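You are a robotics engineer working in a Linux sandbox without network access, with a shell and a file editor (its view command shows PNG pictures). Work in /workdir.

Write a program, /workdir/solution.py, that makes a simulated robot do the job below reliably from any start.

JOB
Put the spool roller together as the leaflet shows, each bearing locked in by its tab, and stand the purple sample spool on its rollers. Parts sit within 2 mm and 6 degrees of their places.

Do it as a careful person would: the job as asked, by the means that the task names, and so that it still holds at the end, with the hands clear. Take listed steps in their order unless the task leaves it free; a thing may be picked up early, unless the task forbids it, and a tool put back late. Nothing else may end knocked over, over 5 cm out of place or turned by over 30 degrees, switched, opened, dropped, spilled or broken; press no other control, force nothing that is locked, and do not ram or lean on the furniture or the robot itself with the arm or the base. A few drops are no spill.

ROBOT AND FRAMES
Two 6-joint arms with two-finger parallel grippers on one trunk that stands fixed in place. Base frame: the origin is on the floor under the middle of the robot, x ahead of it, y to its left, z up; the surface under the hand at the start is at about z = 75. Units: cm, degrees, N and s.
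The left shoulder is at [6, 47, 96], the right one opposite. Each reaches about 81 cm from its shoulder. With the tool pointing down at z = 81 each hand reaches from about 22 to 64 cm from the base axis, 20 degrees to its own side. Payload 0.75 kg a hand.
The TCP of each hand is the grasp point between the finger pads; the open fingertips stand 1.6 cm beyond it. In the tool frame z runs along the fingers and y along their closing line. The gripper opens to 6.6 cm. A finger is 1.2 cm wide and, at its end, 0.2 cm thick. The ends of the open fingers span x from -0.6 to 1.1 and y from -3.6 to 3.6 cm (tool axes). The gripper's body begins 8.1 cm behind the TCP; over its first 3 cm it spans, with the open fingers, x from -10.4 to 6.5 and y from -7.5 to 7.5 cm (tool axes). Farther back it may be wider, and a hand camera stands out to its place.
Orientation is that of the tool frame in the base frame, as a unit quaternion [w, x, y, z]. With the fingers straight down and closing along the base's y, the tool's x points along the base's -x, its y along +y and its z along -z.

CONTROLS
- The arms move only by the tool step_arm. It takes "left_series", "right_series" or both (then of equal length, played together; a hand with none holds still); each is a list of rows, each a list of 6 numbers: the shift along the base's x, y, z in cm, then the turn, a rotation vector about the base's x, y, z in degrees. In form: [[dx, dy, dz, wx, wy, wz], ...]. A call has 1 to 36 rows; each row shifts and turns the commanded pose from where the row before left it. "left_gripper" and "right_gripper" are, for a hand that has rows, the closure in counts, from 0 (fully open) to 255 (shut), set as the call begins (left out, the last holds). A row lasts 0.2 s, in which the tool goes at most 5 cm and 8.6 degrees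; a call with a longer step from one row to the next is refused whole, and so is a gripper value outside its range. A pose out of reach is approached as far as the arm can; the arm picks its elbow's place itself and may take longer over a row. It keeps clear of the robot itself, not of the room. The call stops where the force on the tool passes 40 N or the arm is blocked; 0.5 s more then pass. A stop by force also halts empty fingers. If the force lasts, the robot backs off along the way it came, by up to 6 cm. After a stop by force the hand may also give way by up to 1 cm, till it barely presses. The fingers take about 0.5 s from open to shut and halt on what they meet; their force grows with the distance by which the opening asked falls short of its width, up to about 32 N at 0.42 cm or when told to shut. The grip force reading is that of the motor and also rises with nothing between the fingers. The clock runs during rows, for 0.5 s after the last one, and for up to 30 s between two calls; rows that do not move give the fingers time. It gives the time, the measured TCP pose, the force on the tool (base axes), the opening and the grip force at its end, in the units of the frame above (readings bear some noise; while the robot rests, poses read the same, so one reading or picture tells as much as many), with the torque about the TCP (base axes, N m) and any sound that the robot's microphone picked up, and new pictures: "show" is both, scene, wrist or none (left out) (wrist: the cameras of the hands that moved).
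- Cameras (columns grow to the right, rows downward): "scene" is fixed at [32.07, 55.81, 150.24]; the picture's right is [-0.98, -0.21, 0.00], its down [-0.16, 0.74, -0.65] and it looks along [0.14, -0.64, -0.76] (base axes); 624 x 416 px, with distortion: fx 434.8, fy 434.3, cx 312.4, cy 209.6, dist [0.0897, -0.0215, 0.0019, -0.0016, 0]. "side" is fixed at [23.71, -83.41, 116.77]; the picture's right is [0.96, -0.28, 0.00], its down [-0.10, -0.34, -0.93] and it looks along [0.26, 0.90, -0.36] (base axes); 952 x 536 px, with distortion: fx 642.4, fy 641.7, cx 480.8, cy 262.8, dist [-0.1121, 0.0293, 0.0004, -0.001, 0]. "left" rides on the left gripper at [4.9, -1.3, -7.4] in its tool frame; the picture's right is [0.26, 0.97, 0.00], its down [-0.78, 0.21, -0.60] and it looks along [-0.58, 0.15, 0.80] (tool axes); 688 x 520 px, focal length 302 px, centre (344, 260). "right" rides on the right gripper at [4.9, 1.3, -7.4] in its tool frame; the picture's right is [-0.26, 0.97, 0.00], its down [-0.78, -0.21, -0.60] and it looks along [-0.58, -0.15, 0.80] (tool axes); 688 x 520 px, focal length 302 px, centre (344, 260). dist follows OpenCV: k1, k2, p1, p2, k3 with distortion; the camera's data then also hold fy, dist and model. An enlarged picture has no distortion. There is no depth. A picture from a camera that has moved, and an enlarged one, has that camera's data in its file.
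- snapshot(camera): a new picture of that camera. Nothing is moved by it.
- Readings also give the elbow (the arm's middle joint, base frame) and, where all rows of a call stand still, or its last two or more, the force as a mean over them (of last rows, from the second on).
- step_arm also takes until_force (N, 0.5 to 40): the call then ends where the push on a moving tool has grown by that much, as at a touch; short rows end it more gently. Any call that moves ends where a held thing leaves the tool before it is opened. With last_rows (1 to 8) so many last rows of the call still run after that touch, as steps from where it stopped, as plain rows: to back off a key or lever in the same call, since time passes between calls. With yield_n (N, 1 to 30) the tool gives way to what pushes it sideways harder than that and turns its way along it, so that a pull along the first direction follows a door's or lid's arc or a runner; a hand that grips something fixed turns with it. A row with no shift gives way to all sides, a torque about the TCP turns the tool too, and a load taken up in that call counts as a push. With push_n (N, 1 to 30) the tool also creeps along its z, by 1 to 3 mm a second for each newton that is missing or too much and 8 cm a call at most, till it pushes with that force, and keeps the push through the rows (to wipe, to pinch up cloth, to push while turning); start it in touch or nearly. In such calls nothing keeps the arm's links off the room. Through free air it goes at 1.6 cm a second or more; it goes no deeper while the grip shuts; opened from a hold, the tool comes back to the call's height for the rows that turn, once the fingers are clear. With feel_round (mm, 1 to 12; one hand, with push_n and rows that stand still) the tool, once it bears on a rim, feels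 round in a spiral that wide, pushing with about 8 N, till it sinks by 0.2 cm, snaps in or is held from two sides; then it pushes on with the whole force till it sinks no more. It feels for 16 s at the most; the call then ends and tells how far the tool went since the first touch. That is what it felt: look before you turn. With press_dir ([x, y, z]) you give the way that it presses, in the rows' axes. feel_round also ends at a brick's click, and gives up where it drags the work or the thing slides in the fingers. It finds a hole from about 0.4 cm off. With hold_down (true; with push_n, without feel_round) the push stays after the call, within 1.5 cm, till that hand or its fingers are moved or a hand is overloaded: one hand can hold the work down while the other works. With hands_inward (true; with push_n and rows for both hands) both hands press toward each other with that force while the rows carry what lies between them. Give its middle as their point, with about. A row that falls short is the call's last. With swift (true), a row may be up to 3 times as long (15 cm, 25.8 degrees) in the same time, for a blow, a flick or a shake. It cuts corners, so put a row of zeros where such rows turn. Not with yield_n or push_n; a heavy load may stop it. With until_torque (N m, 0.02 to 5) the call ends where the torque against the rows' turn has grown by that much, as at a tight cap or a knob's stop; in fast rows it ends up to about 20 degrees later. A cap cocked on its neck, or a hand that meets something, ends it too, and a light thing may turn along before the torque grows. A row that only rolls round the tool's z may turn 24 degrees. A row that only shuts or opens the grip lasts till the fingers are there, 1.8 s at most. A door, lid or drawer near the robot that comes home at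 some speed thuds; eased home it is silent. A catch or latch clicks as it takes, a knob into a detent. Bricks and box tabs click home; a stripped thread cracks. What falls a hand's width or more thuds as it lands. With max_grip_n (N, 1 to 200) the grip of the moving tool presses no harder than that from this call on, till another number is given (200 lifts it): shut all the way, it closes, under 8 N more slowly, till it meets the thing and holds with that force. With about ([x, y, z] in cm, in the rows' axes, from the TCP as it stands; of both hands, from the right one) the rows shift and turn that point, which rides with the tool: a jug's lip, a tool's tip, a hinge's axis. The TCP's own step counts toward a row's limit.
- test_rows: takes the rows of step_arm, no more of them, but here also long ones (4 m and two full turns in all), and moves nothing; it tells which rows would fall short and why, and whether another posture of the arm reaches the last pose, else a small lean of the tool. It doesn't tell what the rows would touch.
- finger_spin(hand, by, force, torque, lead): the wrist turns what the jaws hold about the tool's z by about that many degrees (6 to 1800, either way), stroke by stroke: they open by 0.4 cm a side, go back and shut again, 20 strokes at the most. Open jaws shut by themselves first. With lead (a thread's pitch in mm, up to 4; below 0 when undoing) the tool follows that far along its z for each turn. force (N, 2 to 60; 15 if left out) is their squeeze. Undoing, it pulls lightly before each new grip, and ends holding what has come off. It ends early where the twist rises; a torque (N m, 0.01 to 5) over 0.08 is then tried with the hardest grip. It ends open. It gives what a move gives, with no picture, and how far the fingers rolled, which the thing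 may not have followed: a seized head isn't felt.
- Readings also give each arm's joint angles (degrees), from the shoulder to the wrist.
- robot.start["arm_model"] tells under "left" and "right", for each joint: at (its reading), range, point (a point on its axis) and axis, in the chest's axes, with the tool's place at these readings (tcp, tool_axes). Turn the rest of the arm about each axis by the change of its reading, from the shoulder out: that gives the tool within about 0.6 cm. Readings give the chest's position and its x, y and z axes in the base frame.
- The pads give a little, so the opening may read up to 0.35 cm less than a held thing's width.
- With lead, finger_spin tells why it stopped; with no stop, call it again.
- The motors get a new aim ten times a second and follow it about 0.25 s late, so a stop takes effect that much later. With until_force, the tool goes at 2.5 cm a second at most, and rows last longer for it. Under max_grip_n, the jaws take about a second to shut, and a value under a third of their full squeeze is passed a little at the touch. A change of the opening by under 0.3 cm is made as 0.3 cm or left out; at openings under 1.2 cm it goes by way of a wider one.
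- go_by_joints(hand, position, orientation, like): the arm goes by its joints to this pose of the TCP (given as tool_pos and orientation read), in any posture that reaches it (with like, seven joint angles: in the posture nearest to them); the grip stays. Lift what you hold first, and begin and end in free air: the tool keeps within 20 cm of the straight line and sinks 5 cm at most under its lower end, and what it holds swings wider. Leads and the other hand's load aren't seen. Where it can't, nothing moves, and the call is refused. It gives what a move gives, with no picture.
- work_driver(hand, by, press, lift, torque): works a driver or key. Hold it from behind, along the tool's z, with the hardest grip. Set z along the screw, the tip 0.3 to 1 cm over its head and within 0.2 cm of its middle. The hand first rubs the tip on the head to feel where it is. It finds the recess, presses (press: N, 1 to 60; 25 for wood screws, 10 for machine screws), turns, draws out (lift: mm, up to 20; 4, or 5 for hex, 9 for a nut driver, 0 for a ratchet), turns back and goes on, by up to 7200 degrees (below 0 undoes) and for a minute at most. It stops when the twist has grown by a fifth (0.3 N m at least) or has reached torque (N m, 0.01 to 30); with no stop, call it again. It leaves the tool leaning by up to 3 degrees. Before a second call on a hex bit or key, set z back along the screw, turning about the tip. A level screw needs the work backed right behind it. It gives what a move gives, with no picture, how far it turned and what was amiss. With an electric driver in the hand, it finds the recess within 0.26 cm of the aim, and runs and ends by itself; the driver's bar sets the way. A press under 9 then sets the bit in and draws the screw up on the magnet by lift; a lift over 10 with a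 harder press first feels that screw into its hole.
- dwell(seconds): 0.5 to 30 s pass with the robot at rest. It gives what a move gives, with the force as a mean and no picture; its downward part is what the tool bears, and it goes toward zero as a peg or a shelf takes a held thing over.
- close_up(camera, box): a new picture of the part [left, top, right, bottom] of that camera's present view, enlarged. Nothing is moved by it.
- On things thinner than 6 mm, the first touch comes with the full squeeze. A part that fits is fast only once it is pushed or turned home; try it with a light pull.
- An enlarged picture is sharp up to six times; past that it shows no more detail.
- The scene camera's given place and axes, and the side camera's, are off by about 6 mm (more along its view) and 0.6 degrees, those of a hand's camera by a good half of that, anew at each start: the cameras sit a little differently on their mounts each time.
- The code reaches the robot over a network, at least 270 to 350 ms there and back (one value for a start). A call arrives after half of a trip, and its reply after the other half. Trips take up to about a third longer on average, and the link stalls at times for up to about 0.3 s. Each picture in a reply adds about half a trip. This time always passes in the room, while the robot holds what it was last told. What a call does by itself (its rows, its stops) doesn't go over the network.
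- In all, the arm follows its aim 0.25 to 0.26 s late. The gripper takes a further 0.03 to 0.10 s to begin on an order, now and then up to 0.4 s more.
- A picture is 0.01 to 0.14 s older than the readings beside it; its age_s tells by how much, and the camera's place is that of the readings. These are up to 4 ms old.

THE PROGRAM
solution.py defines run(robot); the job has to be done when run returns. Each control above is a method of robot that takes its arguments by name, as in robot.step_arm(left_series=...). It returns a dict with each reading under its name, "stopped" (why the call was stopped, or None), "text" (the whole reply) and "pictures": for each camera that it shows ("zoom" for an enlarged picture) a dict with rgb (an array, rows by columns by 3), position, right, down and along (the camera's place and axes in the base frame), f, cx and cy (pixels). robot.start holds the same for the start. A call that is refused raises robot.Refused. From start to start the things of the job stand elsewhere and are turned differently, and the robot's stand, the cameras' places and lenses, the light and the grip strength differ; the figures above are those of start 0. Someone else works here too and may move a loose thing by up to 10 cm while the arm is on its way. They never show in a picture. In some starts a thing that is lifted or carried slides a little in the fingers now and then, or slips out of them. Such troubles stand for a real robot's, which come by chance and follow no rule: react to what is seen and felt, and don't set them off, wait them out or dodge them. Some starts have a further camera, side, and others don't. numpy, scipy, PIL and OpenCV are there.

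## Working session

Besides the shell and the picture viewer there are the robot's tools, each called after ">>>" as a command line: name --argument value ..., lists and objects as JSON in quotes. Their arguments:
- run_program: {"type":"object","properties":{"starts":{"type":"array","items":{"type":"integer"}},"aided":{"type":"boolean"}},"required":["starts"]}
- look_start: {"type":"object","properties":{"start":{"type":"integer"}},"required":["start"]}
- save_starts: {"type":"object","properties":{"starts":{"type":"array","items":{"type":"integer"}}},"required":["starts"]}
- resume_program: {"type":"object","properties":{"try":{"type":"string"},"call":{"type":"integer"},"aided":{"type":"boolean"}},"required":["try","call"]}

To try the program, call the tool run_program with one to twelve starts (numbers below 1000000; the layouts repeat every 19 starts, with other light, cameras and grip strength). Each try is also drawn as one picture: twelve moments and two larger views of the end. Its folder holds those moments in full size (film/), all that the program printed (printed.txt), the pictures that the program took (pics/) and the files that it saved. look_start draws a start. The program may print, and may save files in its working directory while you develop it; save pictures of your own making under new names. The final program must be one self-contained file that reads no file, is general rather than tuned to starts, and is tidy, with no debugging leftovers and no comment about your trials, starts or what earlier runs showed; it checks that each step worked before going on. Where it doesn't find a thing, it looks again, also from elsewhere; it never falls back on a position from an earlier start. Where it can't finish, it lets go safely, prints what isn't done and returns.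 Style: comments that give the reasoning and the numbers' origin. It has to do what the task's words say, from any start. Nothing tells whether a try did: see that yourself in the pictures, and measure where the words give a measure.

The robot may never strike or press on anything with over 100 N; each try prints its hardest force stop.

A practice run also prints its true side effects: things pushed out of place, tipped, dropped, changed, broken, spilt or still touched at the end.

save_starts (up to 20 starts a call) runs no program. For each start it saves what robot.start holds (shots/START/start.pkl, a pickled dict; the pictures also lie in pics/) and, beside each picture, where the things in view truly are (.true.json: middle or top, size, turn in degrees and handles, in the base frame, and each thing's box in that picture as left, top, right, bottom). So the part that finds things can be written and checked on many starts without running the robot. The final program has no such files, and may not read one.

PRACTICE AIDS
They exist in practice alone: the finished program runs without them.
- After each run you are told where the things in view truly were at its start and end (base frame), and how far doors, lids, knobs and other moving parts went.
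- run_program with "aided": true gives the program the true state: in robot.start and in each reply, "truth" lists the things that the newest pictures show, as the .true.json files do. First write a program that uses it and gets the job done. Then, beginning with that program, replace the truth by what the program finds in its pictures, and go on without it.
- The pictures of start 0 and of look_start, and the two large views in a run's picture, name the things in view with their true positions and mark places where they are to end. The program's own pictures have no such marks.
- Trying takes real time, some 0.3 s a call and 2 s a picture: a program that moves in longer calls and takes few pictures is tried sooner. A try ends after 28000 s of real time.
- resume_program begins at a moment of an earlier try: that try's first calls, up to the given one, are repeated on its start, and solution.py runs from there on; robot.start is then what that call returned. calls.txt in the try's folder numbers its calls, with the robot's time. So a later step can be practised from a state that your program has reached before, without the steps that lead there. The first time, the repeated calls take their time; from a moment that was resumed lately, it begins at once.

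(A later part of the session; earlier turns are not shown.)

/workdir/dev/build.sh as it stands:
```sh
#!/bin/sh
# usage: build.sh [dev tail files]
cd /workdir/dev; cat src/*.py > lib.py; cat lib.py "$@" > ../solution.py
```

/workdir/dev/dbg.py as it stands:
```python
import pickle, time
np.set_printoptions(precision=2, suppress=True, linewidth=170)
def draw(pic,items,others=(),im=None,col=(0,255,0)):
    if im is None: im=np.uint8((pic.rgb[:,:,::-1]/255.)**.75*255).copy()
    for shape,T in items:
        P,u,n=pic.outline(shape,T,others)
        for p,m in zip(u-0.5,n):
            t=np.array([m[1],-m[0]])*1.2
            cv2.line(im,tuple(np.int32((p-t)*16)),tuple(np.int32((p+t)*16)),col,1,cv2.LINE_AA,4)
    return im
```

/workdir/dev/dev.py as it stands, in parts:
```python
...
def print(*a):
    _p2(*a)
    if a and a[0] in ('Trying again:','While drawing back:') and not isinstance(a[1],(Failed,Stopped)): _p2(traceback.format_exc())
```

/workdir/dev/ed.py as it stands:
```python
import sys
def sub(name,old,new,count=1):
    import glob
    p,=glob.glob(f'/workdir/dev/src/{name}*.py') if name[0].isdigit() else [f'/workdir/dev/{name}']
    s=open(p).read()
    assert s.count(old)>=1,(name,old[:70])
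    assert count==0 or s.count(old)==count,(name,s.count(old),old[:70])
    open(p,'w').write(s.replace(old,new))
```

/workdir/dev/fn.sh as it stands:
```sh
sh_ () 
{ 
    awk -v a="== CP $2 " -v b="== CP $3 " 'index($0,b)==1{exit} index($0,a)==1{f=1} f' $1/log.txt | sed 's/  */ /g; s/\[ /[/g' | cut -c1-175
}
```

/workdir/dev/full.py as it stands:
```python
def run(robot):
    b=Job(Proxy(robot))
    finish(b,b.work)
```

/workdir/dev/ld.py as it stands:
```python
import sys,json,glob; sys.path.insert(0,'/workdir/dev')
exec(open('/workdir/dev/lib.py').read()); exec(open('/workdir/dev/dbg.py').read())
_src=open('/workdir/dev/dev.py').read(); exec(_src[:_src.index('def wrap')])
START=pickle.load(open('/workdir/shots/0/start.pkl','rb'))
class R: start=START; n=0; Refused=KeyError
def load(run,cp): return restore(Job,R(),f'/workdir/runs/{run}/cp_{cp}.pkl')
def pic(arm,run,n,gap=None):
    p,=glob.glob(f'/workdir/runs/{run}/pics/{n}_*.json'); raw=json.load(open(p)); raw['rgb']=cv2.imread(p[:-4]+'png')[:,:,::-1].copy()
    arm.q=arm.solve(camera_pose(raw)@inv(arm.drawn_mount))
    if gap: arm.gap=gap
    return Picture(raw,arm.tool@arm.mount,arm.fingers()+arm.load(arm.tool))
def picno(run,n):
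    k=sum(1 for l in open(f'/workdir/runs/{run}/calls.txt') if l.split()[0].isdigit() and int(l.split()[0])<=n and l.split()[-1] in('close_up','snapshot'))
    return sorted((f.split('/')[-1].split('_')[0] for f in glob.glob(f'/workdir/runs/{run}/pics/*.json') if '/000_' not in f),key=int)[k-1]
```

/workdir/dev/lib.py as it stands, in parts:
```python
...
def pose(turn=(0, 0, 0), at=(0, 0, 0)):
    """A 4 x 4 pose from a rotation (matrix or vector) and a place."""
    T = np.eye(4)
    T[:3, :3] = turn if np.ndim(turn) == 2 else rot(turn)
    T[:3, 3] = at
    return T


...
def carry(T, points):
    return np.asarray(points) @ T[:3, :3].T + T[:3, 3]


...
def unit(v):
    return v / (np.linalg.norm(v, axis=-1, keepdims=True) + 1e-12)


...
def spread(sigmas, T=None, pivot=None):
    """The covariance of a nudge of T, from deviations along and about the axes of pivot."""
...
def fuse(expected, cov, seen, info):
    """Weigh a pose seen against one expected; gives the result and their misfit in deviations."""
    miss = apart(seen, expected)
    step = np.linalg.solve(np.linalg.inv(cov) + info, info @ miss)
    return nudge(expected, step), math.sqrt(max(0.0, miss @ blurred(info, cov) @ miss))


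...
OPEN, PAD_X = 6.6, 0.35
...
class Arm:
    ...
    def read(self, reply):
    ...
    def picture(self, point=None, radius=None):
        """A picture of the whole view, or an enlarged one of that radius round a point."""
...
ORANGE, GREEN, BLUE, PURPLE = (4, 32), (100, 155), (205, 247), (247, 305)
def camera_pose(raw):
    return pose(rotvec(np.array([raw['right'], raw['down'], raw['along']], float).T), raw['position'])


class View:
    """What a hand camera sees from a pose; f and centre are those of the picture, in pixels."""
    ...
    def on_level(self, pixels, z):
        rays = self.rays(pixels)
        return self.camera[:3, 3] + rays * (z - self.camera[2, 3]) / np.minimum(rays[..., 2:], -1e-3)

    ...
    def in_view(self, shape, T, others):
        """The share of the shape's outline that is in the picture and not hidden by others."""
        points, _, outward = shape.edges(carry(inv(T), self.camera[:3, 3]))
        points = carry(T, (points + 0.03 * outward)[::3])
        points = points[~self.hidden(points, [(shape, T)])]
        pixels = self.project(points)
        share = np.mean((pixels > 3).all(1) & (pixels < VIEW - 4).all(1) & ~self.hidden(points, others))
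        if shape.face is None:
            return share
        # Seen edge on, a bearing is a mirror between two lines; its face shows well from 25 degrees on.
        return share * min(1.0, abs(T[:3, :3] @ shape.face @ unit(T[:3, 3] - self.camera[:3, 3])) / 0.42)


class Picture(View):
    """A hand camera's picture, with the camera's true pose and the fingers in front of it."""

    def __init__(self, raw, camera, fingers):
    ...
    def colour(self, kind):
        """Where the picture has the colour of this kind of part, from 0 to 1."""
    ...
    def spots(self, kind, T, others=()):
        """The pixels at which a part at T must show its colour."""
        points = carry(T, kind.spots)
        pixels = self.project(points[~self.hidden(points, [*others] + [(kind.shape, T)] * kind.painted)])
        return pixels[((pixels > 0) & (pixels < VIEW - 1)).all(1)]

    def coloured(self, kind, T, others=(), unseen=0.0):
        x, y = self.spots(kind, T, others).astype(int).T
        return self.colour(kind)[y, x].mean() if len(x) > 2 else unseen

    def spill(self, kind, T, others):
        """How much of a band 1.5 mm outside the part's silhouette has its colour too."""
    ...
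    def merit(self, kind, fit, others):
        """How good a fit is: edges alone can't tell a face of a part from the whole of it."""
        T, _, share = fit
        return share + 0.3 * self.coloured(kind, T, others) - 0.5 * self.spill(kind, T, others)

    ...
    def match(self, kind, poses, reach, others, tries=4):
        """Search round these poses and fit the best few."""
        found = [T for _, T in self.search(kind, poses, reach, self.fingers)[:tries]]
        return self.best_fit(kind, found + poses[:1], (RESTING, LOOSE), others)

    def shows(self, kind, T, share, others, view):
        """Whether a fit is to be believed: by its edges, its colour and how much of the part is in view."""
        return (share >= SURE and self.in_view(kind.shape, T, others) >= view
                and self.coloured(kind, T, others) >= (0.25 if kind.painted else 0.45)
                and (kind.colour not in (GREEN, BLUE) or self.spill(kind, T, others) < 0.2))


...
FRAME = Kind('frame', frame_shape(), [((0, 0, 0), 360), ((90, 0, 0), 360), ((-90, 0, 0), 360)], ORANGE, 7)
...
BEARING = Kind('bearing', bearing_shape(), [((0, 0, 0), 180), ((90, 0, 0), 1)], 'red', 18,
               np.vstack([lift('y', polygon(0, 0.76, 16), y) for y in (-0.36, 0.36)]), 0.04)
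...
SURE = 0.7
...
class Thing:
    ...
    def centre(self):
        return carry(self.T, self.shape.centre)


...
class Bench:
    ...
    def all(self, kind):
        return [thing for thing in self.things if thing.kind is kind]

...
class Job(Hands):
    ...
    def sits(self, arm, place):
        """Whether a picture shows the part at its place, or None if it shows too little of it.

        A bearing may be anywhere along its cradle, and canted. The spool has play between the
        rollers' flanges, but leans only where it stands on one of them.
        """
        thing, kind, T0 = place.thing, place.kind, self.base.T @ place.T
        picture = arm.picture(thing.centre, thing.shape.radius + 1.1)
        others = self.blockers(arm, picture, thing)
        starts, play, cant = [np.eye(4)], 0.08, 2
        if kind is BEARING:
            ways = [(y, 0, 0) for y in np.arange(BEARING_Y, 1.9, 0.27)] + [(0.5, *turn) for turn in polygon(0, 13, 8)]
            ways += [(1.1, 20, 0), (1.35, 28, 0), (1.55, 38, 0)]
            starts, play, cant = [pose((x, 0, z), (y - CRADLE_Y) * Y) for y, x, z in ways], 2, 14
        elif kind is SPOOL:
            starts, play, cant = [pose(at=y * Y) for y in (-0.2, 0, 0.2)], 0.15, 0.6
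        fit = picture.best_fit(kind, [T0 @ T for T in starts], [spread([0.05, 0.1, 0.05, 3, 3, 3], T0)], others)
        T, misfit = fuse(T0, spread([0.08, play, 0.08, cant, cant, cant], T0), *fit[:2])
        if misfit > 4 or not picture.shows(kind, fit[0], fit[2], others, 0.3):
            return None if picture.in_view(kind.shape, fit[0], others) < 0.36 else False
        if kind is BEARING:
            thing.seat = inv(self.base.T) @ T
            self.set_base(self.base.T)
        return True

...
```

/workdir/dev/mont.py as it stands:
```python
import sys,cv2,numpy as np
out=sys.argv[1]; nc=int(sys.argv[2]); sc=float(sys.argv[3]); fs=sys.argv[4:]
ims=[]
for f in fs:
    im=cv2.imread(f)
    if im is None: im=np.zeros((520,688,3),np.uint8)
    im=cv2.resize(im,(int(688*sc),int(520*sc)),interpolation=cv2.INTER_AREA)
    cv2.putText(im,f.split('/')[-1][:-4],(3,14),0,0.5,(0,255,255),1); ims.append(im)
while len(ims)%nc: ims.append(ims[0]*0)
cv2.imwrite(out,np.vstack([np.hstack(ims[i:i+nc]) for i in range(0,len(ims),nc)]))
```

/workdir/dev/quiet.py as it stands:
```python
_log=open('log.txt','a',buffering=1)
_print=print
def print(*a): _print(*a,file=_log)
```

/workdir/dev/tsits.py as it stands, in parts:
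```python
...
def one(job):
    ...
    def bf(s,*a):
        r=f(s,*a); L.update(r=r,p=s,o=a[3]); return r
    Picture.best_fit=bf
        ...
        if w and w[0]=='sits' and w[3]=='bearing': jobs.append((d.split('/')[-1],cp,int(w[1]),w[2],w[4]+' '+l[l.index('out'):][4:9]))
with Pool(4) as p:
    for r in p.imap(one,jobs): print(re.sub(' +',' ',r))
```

View /tmp/m.png

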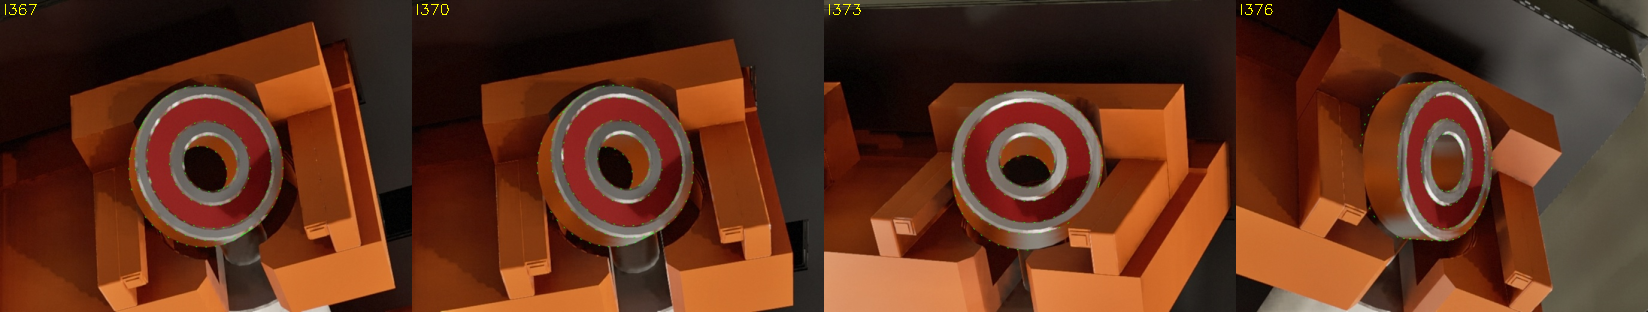

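```bash
cd /workdir/dev; python3 - <<'EOF'
from ed import sub
sub('90','''            ways += [(1.1, 20, 0), (1.35, 28, 0), (1.55, 38, 0)]
''','')
sub('90','for y, x, z in ways], 2, 14','for y, x, z in ways], 2, 20')
sub('90','''        T, misfit = fuse(T0, spread([0.08, play''','''        if kind is BEARING and not picture.shows(kind, fit[0], fit[2], others, 0):
            slumped = [T0 @ pose((x, 0, z)) for x in (-20, 10, 25, 40) for z in (-25, 0, 25)]
            fit = max(fit, picture.match(kind, slumped, 0.8, others), key=lambda fit: picture.merit(kind, fit, others))
        T, misfit = fuse(T0, spread([0.08, play''')
sub('tsits.py','''        r=f(s,*a); L.update(r=r,p=s,o=a[3]); return r''','''        r=f(s,*a); L.update(r=r,p=s,o=a[3]); return r ''')
sub('tsits.py',"with Pool(4) as p:","if os.environ.get('ONLY'): jobs=[j for j in jobs if not j[4].startswith('True')]\nwith Pool(2) as p:")
EOF
./build.sh dbg.py quiet.py dev.py full.py; ONLY=1 timeout 560 python3 tsits.py 025 022 | cut -c1-150 | head -40
```

```text
022_start78 399 True old False 1.44 new True [-0.01 -0.93 0. 7.87 -1.04 13.16] sh 0.94 out 0.52 cpu 0.8
022_start78 403 True old False 1.44 new True [ 0. -0.9 0.03 7.44 0.2 13.29] sh 0.93 out 0.53 cpu 0.8
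022_start78 406 True old False 1.44 new True [ 0.01 -0.93 -0.01 7.76 0.24 13.22] sh 0.94 out 0.53 cpu 0.8
022_start78 409 True old False 1.44 new True [ 0. -0.89 0.03 7.62 1.36 12.81] sh 0.85 out 0.55 cpu 0.8
022_start80 522 True old False 1.67 new True [ 0.01 -0.91 0.02 13.43 -0. 0.01] sh 0.91 out 0.53 cpu 0.9
022_start80 525 True old False 1.67 new True [ 0. -0.92 -0.01 13.5 1.43 -0.01] sh 0.93 out 0.53 cpu 0.8
022_start80 528 True old False 1.67 new True [ 0.01 -0.94 0. 13.56 0.01 0.08] sh 0.93 out 0.51 cpu 0.8
022_start81 573 True old None 0.15 new None [ 0.02 -1.26 0.01 -0.58 -0. -0.55] sh 0.96 out 0.15 cpu 0.7
025_start89 489 True old False 1.50 new True [ 0.05 -1.15 0.03 3.99 -0.11 2.42] sh 0.70 out 0.28 cpu 0.8
025_start91 367 True old False 1.45 new True [ -0.1 -0.29 -0.08 34.97 1.36 -25.53] sh 0.88 out 1.23 cpu 1.3
025_start91 370 True old False 1.45 new True [ -0.1 -0.33 -0.13 34.08 -1.76 -26.27] sh 0.87 out 1.20 cpu 1.3
025_start91 373 True old False 1.45 new True [ -0.16 -0.31 -0.15 33.77 -4.98 -28.36] sh 0.91 out 1.21 cpu 1.3
025_start91 376 True old False 1.45 new True [ -0.13 -0.21 0.01 33.81 -1.64 -26.51] sh 0.90 out 1.21 cpu 1.3
025_start93 333 True old False 1.45 new False [ 0.03 -1.1 0.1 26.71 0.26 -1.3 ] sh 0.58 out 1.45 cpu 1.3
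025_start93 336 True old False 1.45 new False [ 0.04 -0.37 -0.04 -19.98 0.26 -1.49] sh 0.60 out 1.45 cpu 1.3
025_start93 339 True old False 1.45 new False [-0.14 -0.91 0.01 9.98 -0.17 23.02] sh 0.51 out 1.45 cpu 1.3
025_start93 342 True old False 1.45 new None [ 0.66 -0.17 -0.03 -19.92 -1.03 -19.27] sh 0.53 out 1.45 cpu 1.3
```

```bash
cd /workdir/runs; . ../dev/fn.sh; sh_ 025_start93 484 615 | grep -v recognise | head -60; python3 ../dev/mont.py /tmp/m.png 4 0.6 025_start93/p11[2-9]*.jpg 025_start93/p12[0-3]*.jpg
```

```text
== CP 484 build_in bearing t 1114 cpu 145 pics 161
 look bearing True [37. -34.18 76.48] [0.03 -0.08 -0.01 -0.01 -0.03 -3.03] sp 0.00 sh 0.78 vw 0.75 col 1.00 p109_look_bearing
 look bearing False [37. -34.18 76.48] [0. 0. 0. 0. 0. 0.] sp 0.00 sh 0.69 vw 0.77 col 1.00 p110_look_bearing
 FIND AGAIN bearing [37. -34.18 76.48]
 scan right [37. -34.18 76. ] t 1147 cpu 155 ['bearing']
 scan right [37. -34.18 76. ] t 1153 cpu 155 ['bearing']
 scan right [43.37 -27.81 76. ] t 1159 cpu 155 ['bearing']
 scan right [30.96 -27.81 76. ] t 1162 cpu 156 []
 look bearing False [36.99 -34.17 76.49] [0. 0. 0. 0. 0. 0.] sp 0.00 sh 0.70 vw 0.78 col 1.00 p112_look_bearing
 FIND AGAIN bearing [36.99 -34.17 76.49]
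 scan right [36.99 -34.17 76. ] t 1174 cpu 159 ['bearing']
 scan right [36.99 -34.17 76. ] t 1180 cpu 159 ['bearing']
 scan right [43.35 -27.81 76. ] t 1186 cpu 159 ['bearing']
 scan right [30.96 -27.81 76. ] t 1190 cpu 161 []
 take 512 right bearing cost 4.4 w 0.70 gap 1.60 lean 24 [36.98 -34.17 76.49]
 last look 0.00 p114_lastlook
Trying again: the bearing is no longer there
 recover 517 [(1.56, array([-0.06, 0.12, -1.97, 0.09, -0.02, -0.35]))]
== CP 518 build_in bearing t 1213 cpu 161 pics 178
 look bearing True [37. -34.19 76.47] [0.03 -0.02 -0.02 0.02 0.07 -1.44] sp 0.00 sh 0.76 vw 0.77 col 1.00 p115_look_bearing
 look bearing False [37. -34.19 76.47] [0. 0. 0. 0. 0. 0.] sp 0.00 sh 0.67 vw 0.76 col 1.00 p116_look_bearing
 FIND AGAIN bearing [37. -34.19 76.47]
 scan right [37. -34.19 76. ] t 1243 cpu 172 ['bearing']
 scan right [37. -34.19 76. ] t 1248 cpu 173 ['bearing']
 scan right [43.37 -27.83 76. ] t 1255 cpu 173 ['bearing']
 scan right [30.96 -27.83 76. ] t 1259 cpu 174 []
 look bearing True [37. -34.17 76.48] [0.02 -0.02 -0.01 0.01 0.05 -1.7 ] sp 0.00 sh 0.78 vw 0.78 col 1.00 p118_look_bearing
 take 538 right bearing cost 6.8 w 0.70 gap 1.60 lean 24 [37. -34.17 76.48]
 last look 0.00 p119_lastlook
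Trying again: the bearing is no longer there
 recover 542 [(1.61, array([-0.14, -0.02, -2.13, 0.04, -0.32, -0.21]))]
== CP 543 build_in bearing t 1288 cpu 177 pics 190
 look bearing True [37.01 -34.13 76.5 ] [0.02 0.03 0.02 -0.03 -0.13 1.45] sp 0.00 sh 0.74 vw 0.83 col 1.00 p120_look_bearing
 look bearing True [36.96 -34.13 76.5 ] [-0.05 -0. -0. -0. -0.01 0.1 ] sp 0.00 sh 0.71 vw 0.78 col 1.00 p121_look_bearing
 take 550 right bearing cost 5.2 w 0.70 gap 1.20 lean 12 [36.96 -34.13 76.5 ]
 last look 0.00 p122_lastlook
Trying again: the bearing is no longer there
 recover 554 [(1.21, array([0.07, 0.3 , -2.06, -0.27, 0.45, -0.39]))]
== CP 555 build_in bearing t 1324 cpu 188 pics 195
 look bearing True [36.97 -34.15 76.5 ] [0. -0.01 -0. -0. -0.01 0.03] sp 0.00 sh 0.72 vw 0.77 col 1.00 p123_look_bearing
 take 558 right bearing cost 8.2 w 0.70 gap 1.20 lean 12 [36.97 -34.15 76.5 ]
 last look 0.00 p124_lastlook
Trying again: the bearing is no longer there
 recover 562 [(1.19, array([0.08, 0.28, -2.05, 0.08, 0.13, -0.37]))]
== CP 563 build_in bearing t 1345 cpu 196 pics 198
 look bearing True [37.01 -34.16 76.47] [0.04 -0.01 -0.02 0.02 0.07 -1.45] sp 0.00 sh 0.74 vw 0.75 col 1.00 p125_look_bearing
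 look bearing True [36.96 -34.12 76.47] [-0.06 0.04 0. -0.34 -1.33 0.95] sp 0.00 sh 0.73 vw 0.67 col 0.97 p126_look_bearing
 look bearing True [37. -34.17 76.47] [0.04 -0.05 -0. 0.34 1.3 -1.05] sp 0.00 sh 0.77 vw 0.72 col 1.00 p127_look_bearing
 take 575 right bearing cost 4.3 w 0.70 gap 1.60 lean 24 [37. -34.17 76.47]
 last look 0.00 p128_lastlook
Trying again: the bearing is no longer there
 recover 580 [(1.56, array([0.02, 0.34, -2.24, 0. , 0.21, -0.24]))]
== CP 581 build_in bearing t 1414 cpu 210 pics 205
 look bearing False [37. -34.17 76.47] [0. 0. 0. 0. 0. 0.] sp 0.00 sh 0.67 vw 0.76 col 1.00 p129_look_bearing
 FIND AGAIN bearing [37. -34.17 76.47]
 scan right [37. -34.17 76. ] t 1428 cpu 218 ['bearing']
 scan right [37. -34.17 76. ] t 1434 cpu 218 ['bearing']
 scan right [43.36 -27.81 76. ] t 1441 cpu 218 ['bearing']
 scan right [30.96 -27.81 76. ] t 1445 cpu 219 []
 look bearing True [37.04 -34.18 76.47] [0.07 -0.02 -0.02 0.02 0.08 -1.48] sp 0.00 sh 0.74 vw 0.76 col 1.00 p131_look_bearing
```

View /tmp/m.png

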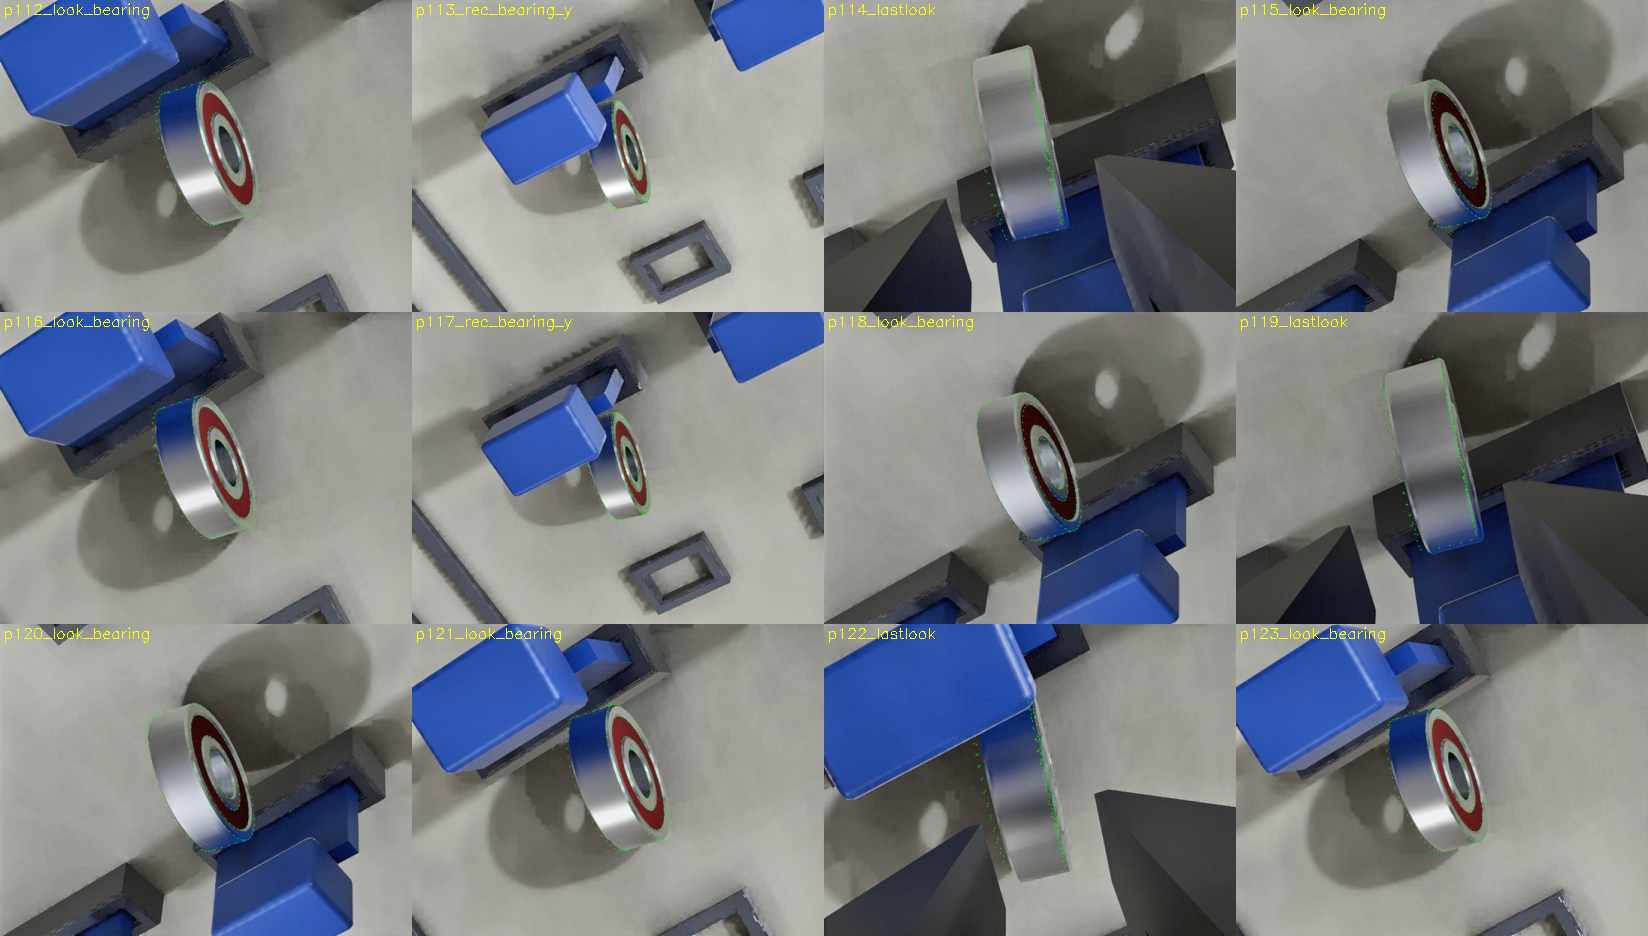

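```bash
cd /workdir/dev; python3 - <<'EOF'
from ed import sub
sub('40','''        """The pixels at which a part at T must show its colour."""
        points = carry(T, kind.spots)
''','''        """The pixels at which a part at T must show its colour; a face seen under 12 degrees shows none."""
        points = carry(T, kind.spots if self.facing(kind.shape, T) > 0.2 else kind.spots[:0])
''')
sub('40','''        if shape.face is None:
            return share
        # Seen edge on, a bearing is a mirror between two lines; its face shows well from 25 degrees on.
        return share * min(1.0, abs(T[:3, :3] @ shape.face @ unit(T[:3, 3] - self.camera[:3, 3])) / 0.42)
''','''        # Seen edge on, a bearing is a mirror between two lines; its face shows well from 25 degrees on.
        return share * min(1.0, self.facing(shape, T) / 0.42)

    def facing(self, shape, T):
        """The sine of the angle under which the shape's face is seen; 1 if it shows well from all sides."""
        return 1.0 if shape.face is None else abs(T[:3, :3] @ shape.face @ unit(T[:3, 3] - self.camera[:3, 3]))
''')
sub('40','''        return (share >= SURE and self.in_view(kind.shape, T, others) >= view
                and self.coloured(kind, T, others) >= (0.25 if kind.painted else 0.45)
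                and (kind.colour not in (GREEN, BLUE) or self.spill(kind, T, others) < 0.2))
''','''        coloured, spill = self.coloured(kind, T, others), self.spill(kind, T, others)
        # Steel mirrors what is round it and so lacks some edges; a clean red ring makes up for that.
        ring = kind.colour == 'red' and coloured > 0.9 and spill < 0.05
        return (share >= SURE - 0.08 * ring and self.in_view(kind.shape, T, others) >= view
                and coloured >= (0.25 if kind.painted else 0.45) and (kind.colour not in (GREEN, BLUE) or spill < 0.2))
''')
EOF
grep -n 'face' src/20_shapes.py | head; cd ../runs; . ../dev/fn.sh; for x in "90 116" "92 141" "93 145"; do set -- $x; echo "-- $1"; awk -v a="== CP $2 " 'index($0,a)==1{f=1;n=0} f{print; if(++n>14) exit}' 025_start$1/log.txt | sed 's/  */ /g; s/\[ /[/g' | cut -c1-150; done
```

```text
30:    face = None
145:    face = None
222:    s.face = Y
298:# Its inner face leans, so the tip touches first.
-- 90
== CP 116 build_in frame t 270 cpu 49 pics 58
 look frame True [46.26 6.39 77.91] [0.01 0. 0.01 0.12 -0.12 0.1 ] sp 0.01 sh 0.95 vw 0.88 col 0.63 p027_look_frame
 take 121 left frame cost 4.7 w 1.76 gap 2.96 lean 20 [46.26 6.39 77.91]
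 last look 0.43 p028_lastlook
Trying again: the frame is no longer there
 recover 124 [(3.0, array([0.13, 0.09, -2.21, -0.04, 0.25, -0.02]))]
== CP 125 build_in frame t 298 cpu 52 pics 61
 look frame True [46.26 6.4 77.9 ] [0.01 0.01 -0.01 -0.06 0.05 -0.11] sp 0.00 sh 0.93 vw 0.92 col 0.99 p029_look_frame
 take 129 left frame cost 4.4 w 1.76 gap 2.96 lean 20 [46.26 6.4 77.9 ]
 last look 0.98 p030_lastlook
 took gap 1.69 miss [-0.04 0. -0.08 0. -0.12 0. ]
 hold 142 True [-0.08 0.09 -0.03 -0.85 -0.17 -0.33] raw [-0.09 0.09 -0.02 -0.84 -0.15 -0.33] lean 20 sp 0.00 sh 0.93 vw 0.77 col 0.99 p031_hold
 assembly 143 left True [0.01 -0.04 -0. -0.42 0.14 0.12] z 75.00 whole 0.95 sp 0.26 sh 0.95 vw 0.43 col 0.97 p032_asm
 peck 143
 glide 145 [-0.06 0.07 1.01 0.09 -0.1 0.01] F [0.2 0.8 1.3]
-- 92
== CP 141 build_in frame t 339 cpu 54 pics 65
 look frame False [49.16 9.04 77.9 ] [0. 0. 0. 0. 0. 0.] sp 0.04 sh 0.92 vw 0.88 col 0.40 p032_look_frame
 FIND AGAIN frame [49.16 9.04 77.9 ]
 recognise left frame YES [49.18 9.07 77.91] sp 0.00 sh 0.92 vw 0.98 col 1.00 p033_rec_frame_y
 scan left [49.16 9.04 76. ] t 366 cpu 59 []
 look frame False [49.18 9.06 77.9 ] [0. 0. 0. 0. 0. 0.] sp 0.02 sh 0.91 vw 0.88 col 0.38 p034_look_frame
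 FIND AGAIN frame [49.18 9.06 77.9 ]
 recognise left frame YES [49.17 9.04 77.95] sp 0.00 sh 0.94 vw 0.98 col 1.00 p035_rec_frame_y
 scan left [49.18 9.06 76. ] t 381 cpu 64 []
 look frame False [49.17 9.01 77.9 ] [0. 0. 0. 0. 0. 0.] sp 0.00 sh 0.91 vw 0.88 col 0.34 p036_look_frame
 FIND AGAIN frame [49.17 9.01 77.9 ]
 recognise left frame YES [49.16 9.06 77.92] sp 0.00 sh 0.93 vw 0.98 col 1.00 p037_rec_frame_y
 scan left [49.17 9.01 76. ] t 397 cpu 70 []
 take 161 left frame cost 4.4 w 1.76 gap 2.96 lean 20 [49.17 9.05 77.9 ]
 last look 0.27 p038_lastlook
-- 93
== CP 145 build_in frame t 362 cpu 75 pics 77
 look frame True [37.2 5.29 77.9 ] [0.04 -0.01 0.01 -0.02 0.01 -0.27] sp 0.00 sh 0.90 vw 0.88 col 0.72 p037_look_frame
 take 150 left frame cost 2.9 w 1.13 gap 2.33 lean 12 [37.2 5.29 77.9 ]
 last look 0.37 p038_lastlook
Trying again: the frame is no longer there
 recover 153 [(2.33, array([0.11, 0.05, -2.11, -0.01, -0.14, 0.2 ]))]
== CP 154 build_in frame t 390 cpu 78 pics 80
 look frame True [37.2 5.29 77.9 ] [0. -0.01 -0. -0.03 0. -0.03] sp 0.00 sh 0.94 vw 0.98 col 0.97 p039_look_frame
 take 158 left frame cost 2.9 w 1.13 gap 2.33 lean 12 [37.2 5.29 77.9 ]
 last look 0.93 p040_lastlook
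 took gap 1.06 miss [-0.06 0. -0.01 0. 0.04 0. ]
 hold 171 True [-0.06 -0.06 -0.04 0.87 -0.11 0.1 ] raw [-0.05 -0.06 -0.05 0.88 -0.09 0.1 ] lean 12 sp 0.00 sh 0.88 vw 0.71 col 0.93 p041_hold
 assembly 172 left True [0. 0.05 0. 0.05 0.02 -0.01] z 75.00 whole 0.98 sp 0.31 sh 0.98 vw 0.50 col 0.97 p042_asm
 peck 172
 glide 174 [0.13 0.07 0.95 0.1 -0.2 0.16] F [-1.6 3.6 0.6]
```

```bash
cd /workdir/runs; python3 ../dev/mont.py /tmp/m.png 4 0.6 025_start90/p028*.jpg 025_start92/p032*.jpg 025_start92/p038*.jpg 025_start93/p038*.jpg; cd ../dev; cat > t12.py <<'EOF'
exec(open('/workdir/dev/ld.py').read())
for run,cp,n in (('025_start90',116,124),('025_start92',141,164),('025_start93',145,153)):
    b=load(run,cp); arm=b.left
    P=pic(arm,run,picno(run,n),OPEN); t=max(b.all(FRAME),key=lambda t:t.centre[1])
    x,y=P.spots(FRAME,t.T,P.fingers).astype(int).T
    hsv=cv2.cvtColor(cv2.blur(P.rgb,(3,3)),cv2.COLOR_RGB2HSV_FULL)[y,x].astype(float); hsv[:,0]*=360/256
    print(run,len(x),P.coloured(FRAME,t.T,P.fingers)); print(np.percentile(hsv,[10,30,50,70,90],axis=0).T)
EOF
./build.sh dbg.py quiet.py dev.py full.py; python3 t12.py
```

```text
025_start90 59 0.4351695
[[ 15.19  21.09  22.5   22.5   23.91]
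 [142.   154.   159.   189.   224.2 ]
 [153.   231.4  238.   242.6  247.  ]]
025_start92 60 1.0
[[ 14.06  16.88  18.28  19.69  24.05]
 [208.   213.7  223.5  231.   245.  ]
 [ 98.   130.1  195.   211.9  248.  ]]
025_start93 59 0.35720336
[[ 18.    22.5   23.91  23.91  23.91]
 [130.4  147.   158.   171.8  218.  ]
 [161.4  211.8  221.   223.   226.  ]]
```

View /tmp/m.png

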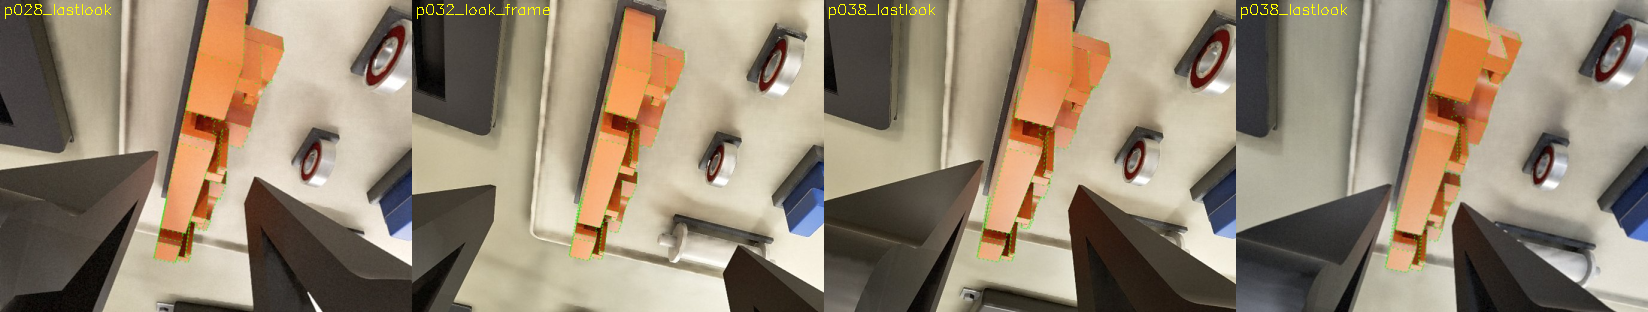

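```bash
cd /workdir/dev; cat > t13.py <<'EOF'
exec(open('/workdir/dev/ld.py').read())
H=np.zeros((8,8))
for d in sorted(glob.glob('/workdir/runs/02[25]_*')):
    h=np.zeros((8,8))
    for p in sorted(glob.glob(d+'/pics/*.json'))[:70]:
        if '/000_' in p: continue
        raw=json.load(open(p))
        if 'position' not in raw: continue
        V=View(camera_pose(raw),raw['f'],np.array([raw['cx'],raw['cy']]))
        px=np.stack(np.meshgrid(np.arange(4,688,8),np.arange(4,520,8)),-1).reshape(-1,2)
        w=V.on_level(px,75); m=(w[:,0]<15)
        if m.sum()<20: continue
        im=cv2.imread(p[:-4]+'png'); hsv=cv2.cvtColor(cv2.blur(im,(3,3)),cv2.COLOR_BGR2HSV_FULL)[px[m,1],px[m,0]].astype(float)
        k=(hsv[:,0]*360/256>4)&(hsv[:,0]*360/256<32)
        h+=np.histogram2d(hsv[k,2],hsv[k,1],bins=[[20,80,120,150,170,190,210,230,256],[80,100,110,120,130,140,150,170,256]])[0]
    H+=h
print('rows value 20,80,120,150,170,190,210,230; cols sat 80,100,110,120,130,140,150,170'); print(H.astype(int))
EOF
python3 t13.py
```

```text
rows value 20,80,120,150,170,190,210,230; cols sat 80,100,110,120,130,140,150,170
[[806 233  85  77  48  57  85  98]
 [  9  10  10  17  34  40  56  36]
 [  9   7  23  27  31 112 130  45]
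 [  9  12  64  43  39  36  25   0]
 [ 68  63  84 112  21   9  22   0]
 [ 22  26  53  33  12   4   0   0]
 [  3   6   1   0   0   0   2   0]
 [  0   0   0   0   0   0   0   0]]
```

```bash
cd /workdir/dev; python3 - <<'EOF'
from ed import sub
sub('40','''            # The floor of the room is orange too, but paler.
            return np.float32(hued * np.clip((saturation - 150) / 40, 0, 1))''','''            # The floor of the room is orange too, but paler; a frame is that pale only in bright glare.
            return np.float32(hued * np.clip((saturation - 150 + 0.7 * np.maximum(value - 175, 0)) / 40, 0, 1))''')
sub('85','(0.1 if thing.kind.painted else 0.5)','(0.1 if thing.kind.painted else 0.35)')
EOF
cd ../runs; for x in "89 576" "89 686" "92 617" "99 548"; do set -- $x; echo "-- $1"; awk -v a="== CP $2 " 'index($0,a)==1{f=1;n=0;next} f&&/== CP/{exit} f{print}' 025_start$1/log.txt | sed 's/  */ /g; s/\[ /[/g' | cut -c1-130 | grep -v 'look\|took'; done
```

```text
-- 89
 take 580 right tab cost 1.4 w 2.20 gap 3.10 lean 0 [41.55 -24.59 77.19]
 hold 594 True [-0.02 0.02 0. -0. 0.01 -0. ] raw [-0.02 0.03 0.01 -0.02 0.07 -0.01] lean 0 sp 0.00 sh 0.92 vw 0.67 col 1.00 p121_h
 assembly 595 right True [-0.04 0.05 0. -0.43 -0.19 0.07] z 75.00 whole 0.80 sp 0.03 sh 0.91 vw 0.79 col 0.95 p122_asm
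 corner_in 595
 glide 600 [-0.33 -0.76 2.62 -0.07 18.2 -0.04] F [-1.1 0. 5.6]
 glide 601 [-0.5 0.34 3.21 0.03 18.25 -0.1 ] F [1.9 5.1 -1.4]
 glide 605 [-0.59 0.53 2.07 -0.22 18.11 0.49] F [0.3 -0.1 2.1]
 lean 606 [-0.65 0.15 2.25 -0.14 18.06 -0.04] F [-2. -4.6 0.4]
 lean 607 [-0.68 -0.03 2.23 -0.21 17.98 -0.22] F [-3.2 -4.1 0.5]
 lean 608 [-0.68 -0.16 2.27 -0.06 18.32 0.34] F [-2.9 -4.7 1.1]
 lean 609 [-0.7 -0.18 2.24 0.11 18.17 0.17] F [-2.7 -3.7 0.7]
 lean 610 [-0.11 -0.17 2.15 -0.17 18.08 -0.2 ] F [4.8 3.9 0.2]
 lean 611 [0.14 -0.25 2.2 -0.06 10.47 -0.22] F [-1.9 -4.4 -0.6]
 lean 612 [0.16 -0.23 2.09 0.14 5.46 -0.44] F [-2.6 -5.2 -0.3]
 lean 613 [-0.07 -0.24 1.77 -0.03 4.04 -0.46] F [-3.4 -5.1 1.3]
 lean 614 [-0.15 -0.09 1.68 -0.33 0.57 -0.38] F [-4.1 -5.2 4.6]
 seat 614
 glide 615 [-0.17 -0.08 1.69 -0.15 0.41 0.09] F [-3.4 -3. 4.9]
 press 616 [-0.19 0.13 1.62 0.08 0.65 0.1 ] F [2.3 2.3 11.3]
 press 617 [-0.24 0.23 1.63 0.09 0.65 0.19] F [-4.8 -2.3 9.2]
 press 618 [-0.15 0.28 1.59 0.15 0.9 0.21] F [4.3 2.9 10.1]
 press 619 [-0.14 0.15 1.64 -0.01 1.05 0.37] F [1.4 0.4 11.6]
 press 620 [-0.17 0.29 1.6 0.3 1.23 0.37] F [2. 4.7 11.5]
 press 621 [-0.16 0.31 1.6 0.3 1.23 0.37] F [3.6 3.7 10.1]
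Trying again: the tab does not go down
 recover 621 [(2.09, array([19.87, -1.08, -4.4 , -1.39, -0.41, -2.04]))]
-- 89
 take 690 right tab cost 4.2 w 1.20 gap 2.20 lean 23 [44.31 -30.18 75.84]
 put_down 700 tab [45.88 -16.9 75.53]
 hold 702 True [0.12 -0. 0.06 0. 0. -0. ] raw [0.13 -0. 0.09 0.02 0.02 -0.05] lean 23 sp 0.00 sh 0.91 vw 0.61 col 0.82 p135_hold
 take 715 right tab cost 6.6 w 2.20 gap 3.10 lean 29 [44.17 -16.93 75.83]
 hold 728 True [-0.04 0.05 0. -0. -0.01 -0. ] raw [-0.01 0.09 -0.09 -0. -0.07 0.01] lean 52 sp 0.00 sh 0.84 vw 0.50 col 0.62 p139_
 assembly 730 right True [-0.08 -0.01 0.01 -0.47 0.07 -0.1 ] z 75.01 whole 0.72 sp 0.00 sh 0.83 vw 0.48 col 0.94 p140_asm
 corner_in 731
 glide 736 [0.45 -0.78 2.55 -0.46 -18.05 0.4 ] F [0.1 0.7 1. ]
 glide 737 [0.83 0.53 3.31 -0.19 -17.93 0.18] F [5.6 2.8 -1.8]
 glide 741 [0.75 0.44 2.15 -0.34 -18.07 0.2 ] F [-1.5 -1. 1.2]
 lean 742 [0.57 0.18 2.14 -0.23 -17.92 -0.14] F [-4.5 -3.3 1.6]
 lean 743 [0.62 -0. 2.13 -0.13 -17.8 -0.11] F [-3.3 -2.2 1. ]
 lean 744 [0.52 -0.1 2.23 -0.16 -17.9 -0.34] F [-4.7 -3.1 1.5]
 lean 745 [0.52 -0.13 2.2 -0.16 -17.9 -0.34] F [-3. -2.7 2. ]
 lean 746 [-0.15 0.01 2.23 -0.1 -17.77 -0.1 ] F [-6.7 -2.8 1.4]
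 lean 747 [-0.1 0.05 1.85 -0.13 -10.33 0.29] F [4.1 3.4 -2.5]
 lean 748 [-0.14 0.09 1.73 -0.16 -5.05 0.25] F [4.6 3.6 -1.7]
 lean 749 [-0.15 -0.02 1.74 -0.26 -3.6 0.33] F [3.2 1.7 0.6]
 lean 750 [-0.18 -0.11 1.73 -0.75 0.37 0.14] F [2.4 0.4 2.8]
 seat 750
 glide 751 [-0.23 -0.2 1.72 -0.42 0.09 0.07] F [-8. -6.9 7.4]
 press 752 [-0.25 -0.24 1.7 -0.74 0.37 0.13] F [-2.1 -2.2 11. ]
 press 753 [-0.26 -0.22 1.69 -0.9 0.36 0.14] F [-4.6 -2.3 12.5]
 press 754 [-0.23 -0.16 1.68 -1.04 0.89 0.36] F [3.1 -1.6 11.9]
 press 755 [-0.24 -0.17 1.68 -1.18 1.15 0.35] F [0.3 -2.7 11.4]
 press 756 [-0.27 -0.08 1.68 -1.46 1.39 0.34] F [-1.2 1.1 12. ]
 press 757 [-0.27 -0.14 1.68 -1.78 1.6 0.26] F [-4.1 -2.7 11.2]
Trying again: the tab does not go down
 recover 757 [(2.09, array([-7. , 11.26, -3.28, -20.31, 61.31, 93.25]))]
-- 92
 take 621 right tab cost 5.5 w 2.20 gap 3.10 lean 29 [46.09 -33.91 75.84]
 hold 632 True [-0.1 0.02 -0.04 0. -0.01 0. ] raw [-0.07 0.04 -0.14 0.01 -0.13 0.01] lean 50 sp 0.00 sh 0.71 vw 0.47 col 0.59 p121
 assembly 634 right True [-0.02 0.04 0.01 -0.48 0.25 0.05] z 75.01 whole 0.81 sp 0.07 sh 0.91 vw 0.49 col 0.93 p122_asm
 corner_in 635
 glide 640 [-0.37 -0.8 2.64 -0. 17.93 -0.27] F [-1.3 -1.8 2.6]
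 glide 641 [-0.34 0.31 3.19 0.05 17.78 0.27] F [3.7 2.3 -1.8]
 glide 645 [-0.5 0.4 2.11 0.08 18.01 0.25] F [0.6 1.5 1.1]
 lean 646 [-0.55 0.17 2.06 0.31 17.66 0.05] F [-3.5 -2.2 1. ]
 lean 647 [-0.61 0.04 2.15 0.06 17.76 0.09] F [-2.1 -1.8 1. ]
 lean 648 [-0.69 -0.02 2.12 0.02 17.88 0.31] F [-4.6 -2.9 1.5]
 lean 649 [0.02 -0.11 2.19 -0.07 18.02 0.32] F [5. 1.6 -3.1]
 lean 650 [0.16 -0.12 2.11 0.15 9.79 -0.19] F [-2.7 -2. 1.5]
 lean 651 [0.15 -0.14 1.93 0.27 5.11 -0.32] F [-2.3 -3.4 1.1]
 lean 652 [0.06 -0.1 1.7 -0.1 3.32 -0.34] F [-3.6 -4. 1.8]
 lean 653 [0.03 -0.1 1.68 -0.21 -0.01 -0.4 ] F [-4. -2.2 5.7]
 seat 653
 glide 654 [-0.05 -0.12 1.67 -0.34 -0.12 -0.07] F [-6.7 -4.1 6.2]
 press 655 [-0.04 -0.05 1.66 -0.18 -0.72 -0.58] F [-1. -1.3 10. ]
 press 656 [-0.02 0.06 1.64 -0.27 -1.44 -1.14] F [-1.7 0.5 10.6]
 press 657 [0.03 0.09 1.66 -0.29 -1.94 -1.44] F [3.5 -0.1 8. ]
 press 658 [0.04 0.05 1.66 -0.2 -2.12 -1.62] F [1. -1.5 10.1]
 press 659 [0.06 0.1 1.65 -0.07 -2.47 -1.99] F [-1.3 1. 9.5]
 press 660 [0.06 0.12 1.65 -0.07 -2.62 -2.28] F [1.5 0.9 8.2]
Trying again: the tab does not go down
 recover 660 [(2.08, array([16.66, 5.03, -16.51, 1.06, 78.75, 10.94]))]
-- 99
 take 552 right tab cost 6.3 w 2.20 gap 3.10 lean 29 [46.35 -39.15 75.86]
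 hold 563 True [0.03 -0.02 0.01 -0. -0.05 -0. ] raw [0.02 -0.04 0.04 -0.01 -0.38 -0. ] lean 51 sp 0.00 sh 0.91 vw 0.44 col 0.69 p1
 assembly 565 right True [0.03 0.11 -0.02 -0.2 0.42 0.19] z 74.99 whole 0.78 sp 0.00 sh 0.92 vw 0.48 col 0.97 p114_asm
 corner_in 566
 glide 569 [0.39 -0.84 2.59 -0.25 -18.15 0.14] F [-4.1 -3.4 5.2]
 glide 570 [0.66 0.43 3.22 -0.02 -18.22 0.17] F [4.3 0.7 -2.6]
 glide 571 [0.82 0.45 1.92 -0.13 -18.21 0.17] F [-0.3 0. 1.2]
 lean 572 [0.58 0.2 2.31 0.14 -17.99 0.06] F [-1.2 -2.1 -0.1]
 lean 573 [0.71 -0.04 2.24 -0.07 -18.01 0.07] F [-0.6 -1.1 5.5]
 lean 574 [0.54 -0.27 2.22 -0.19 -18.19 -0.12] F [-4. -3.2 3.4]
 lean 575 [0.54 -0.29 2.21 -0.19 -18.19 -0.12] F [0. -1.8 1.6]
 lean 576 [0.08 -0.3 2.09 0.09 -18.47 0.2 ] F [-5.5 -2.6 1.8]
 lean 577 [0. -0.32 2.14 0.07 -10.24 0.71] F [1.9 0.7 -1.8]
 lean 578 [-0.01 -0.32 1.98 0. -4.99 0.65] F [3.1 1. -2.2]
 lean 579 [0.01 -0.35 1.61 -0.44 -4.03 0.65] F [-2.4 -2.6 7.7]
 lean 580 [-0.02 -0.26 1.03 -0.03 -0.28 0.68] F [3.2 1.3 -2.1]
 seat 580
 glide 581 [-0.02 -0.32 0.43 0.09 -0.31 0.06] F [-0.4 -1.2 1.7]
 glide 582 [-0.02 -0.36 0.31 -0.51 -0.07 0.4 ] F [-4.4 -4.3 11.4]
 press 583 [-0.03 -0.39 0.31 -0.68 -0.11 0.33] F [-1.8 -1.4 11.2]
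 press 584 [-0.03 -0.37 0.3 -0.61 -0.18 0.37] F [-7.1 -3.5 12. ]
 press 585 [-0.01 -0.37 0.3 -0.68 -0.25 0.4 ] F [-1.7 -4. 11. ]
 press 586 [-0. -0.36 0.29 -0.61 -0.32 0.43] F [-2.9 -3.9 11.1]
 press 587 [-0.02 -0.3 0.27 -0.69 -0.47 0.32] F [-4.2 -1.8 13. ]
 press 588 [-0.03 -0.26 0.27 -0.58 -0.57 0.28] F [-2.8 -2.9 11.7]
Trying again: the tab does not go down
 recover 588 [(2.08, array([16.93, 12.31, -14.76, -7.64, 76.13, 43.63]))]
```

```bash
cd /workdir/runs; for r in 025_start*; do echo -n "$r: "; awk '/== CP.*build_in tab/{exit} /^ *sits.*bearing/{for(i=1;i<=NF;i++) if($i=="out") o[++n]=$3 $(i+1)} END{for(i=n-3;i<=n;i++) printf "%s ",o[i]; print ""}' $r/log.txt; done; . ../dev/fn.sh; sh_ 025_start89 621 686 | head -32; grep -n 'CP.*push_home\|CP.*tab' 025_start89/log.txt | cut -c1-50
```

```text
025_start88: left0.20 right0.17 left0.16 right0.17 
025_start89: left0.19 right0.18 left0.18 right0.20 
025_start90: left0.17 right0.17 left0.17 right0.17 
025_start91: left0.18 right0.85 left0.19 right0.85 
025_start92: left0.17 right0.21 left0.17 right0.17 
025_start93: right1.45 left0.17 right0.15 right1.58 
025_start94: left0.15 right0.19 left0.19 right0.17 
025_start95: left0.20 right0.17 left0.16 right0.17 
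025_start96: right0.16 left0.15 right0.16 left0.16 
025_start97: left0.17 right0.17 left0.20 right0.17 
025_start98:     
025_start99: left0.17 right0.18 left0.16 right0.17 
173:== CP 337 push_home bearing t 746 cpu 88 pics 
225:== CP 435 push_home bearing t 936 cpu 105 pics
260:== CP 492 push_home bearing t 1067 cpu 118 pic
279:== CP 535 build_in tab t 1172 cpu 128 pics 152
303:== CP 576 build_in tab t 1254 cpu 132 pics 159
333:== CP 622 build_in tab t 1345 cpu 136 pics 164
353:== CP 649 build_in tab t 1392 cpu 138 pics 168
377:== CP 686 build_in tab t 1469 cpu 141 pics 175
414:== CP 758 build_in tab t 1615 cpu 147 pics 185
```

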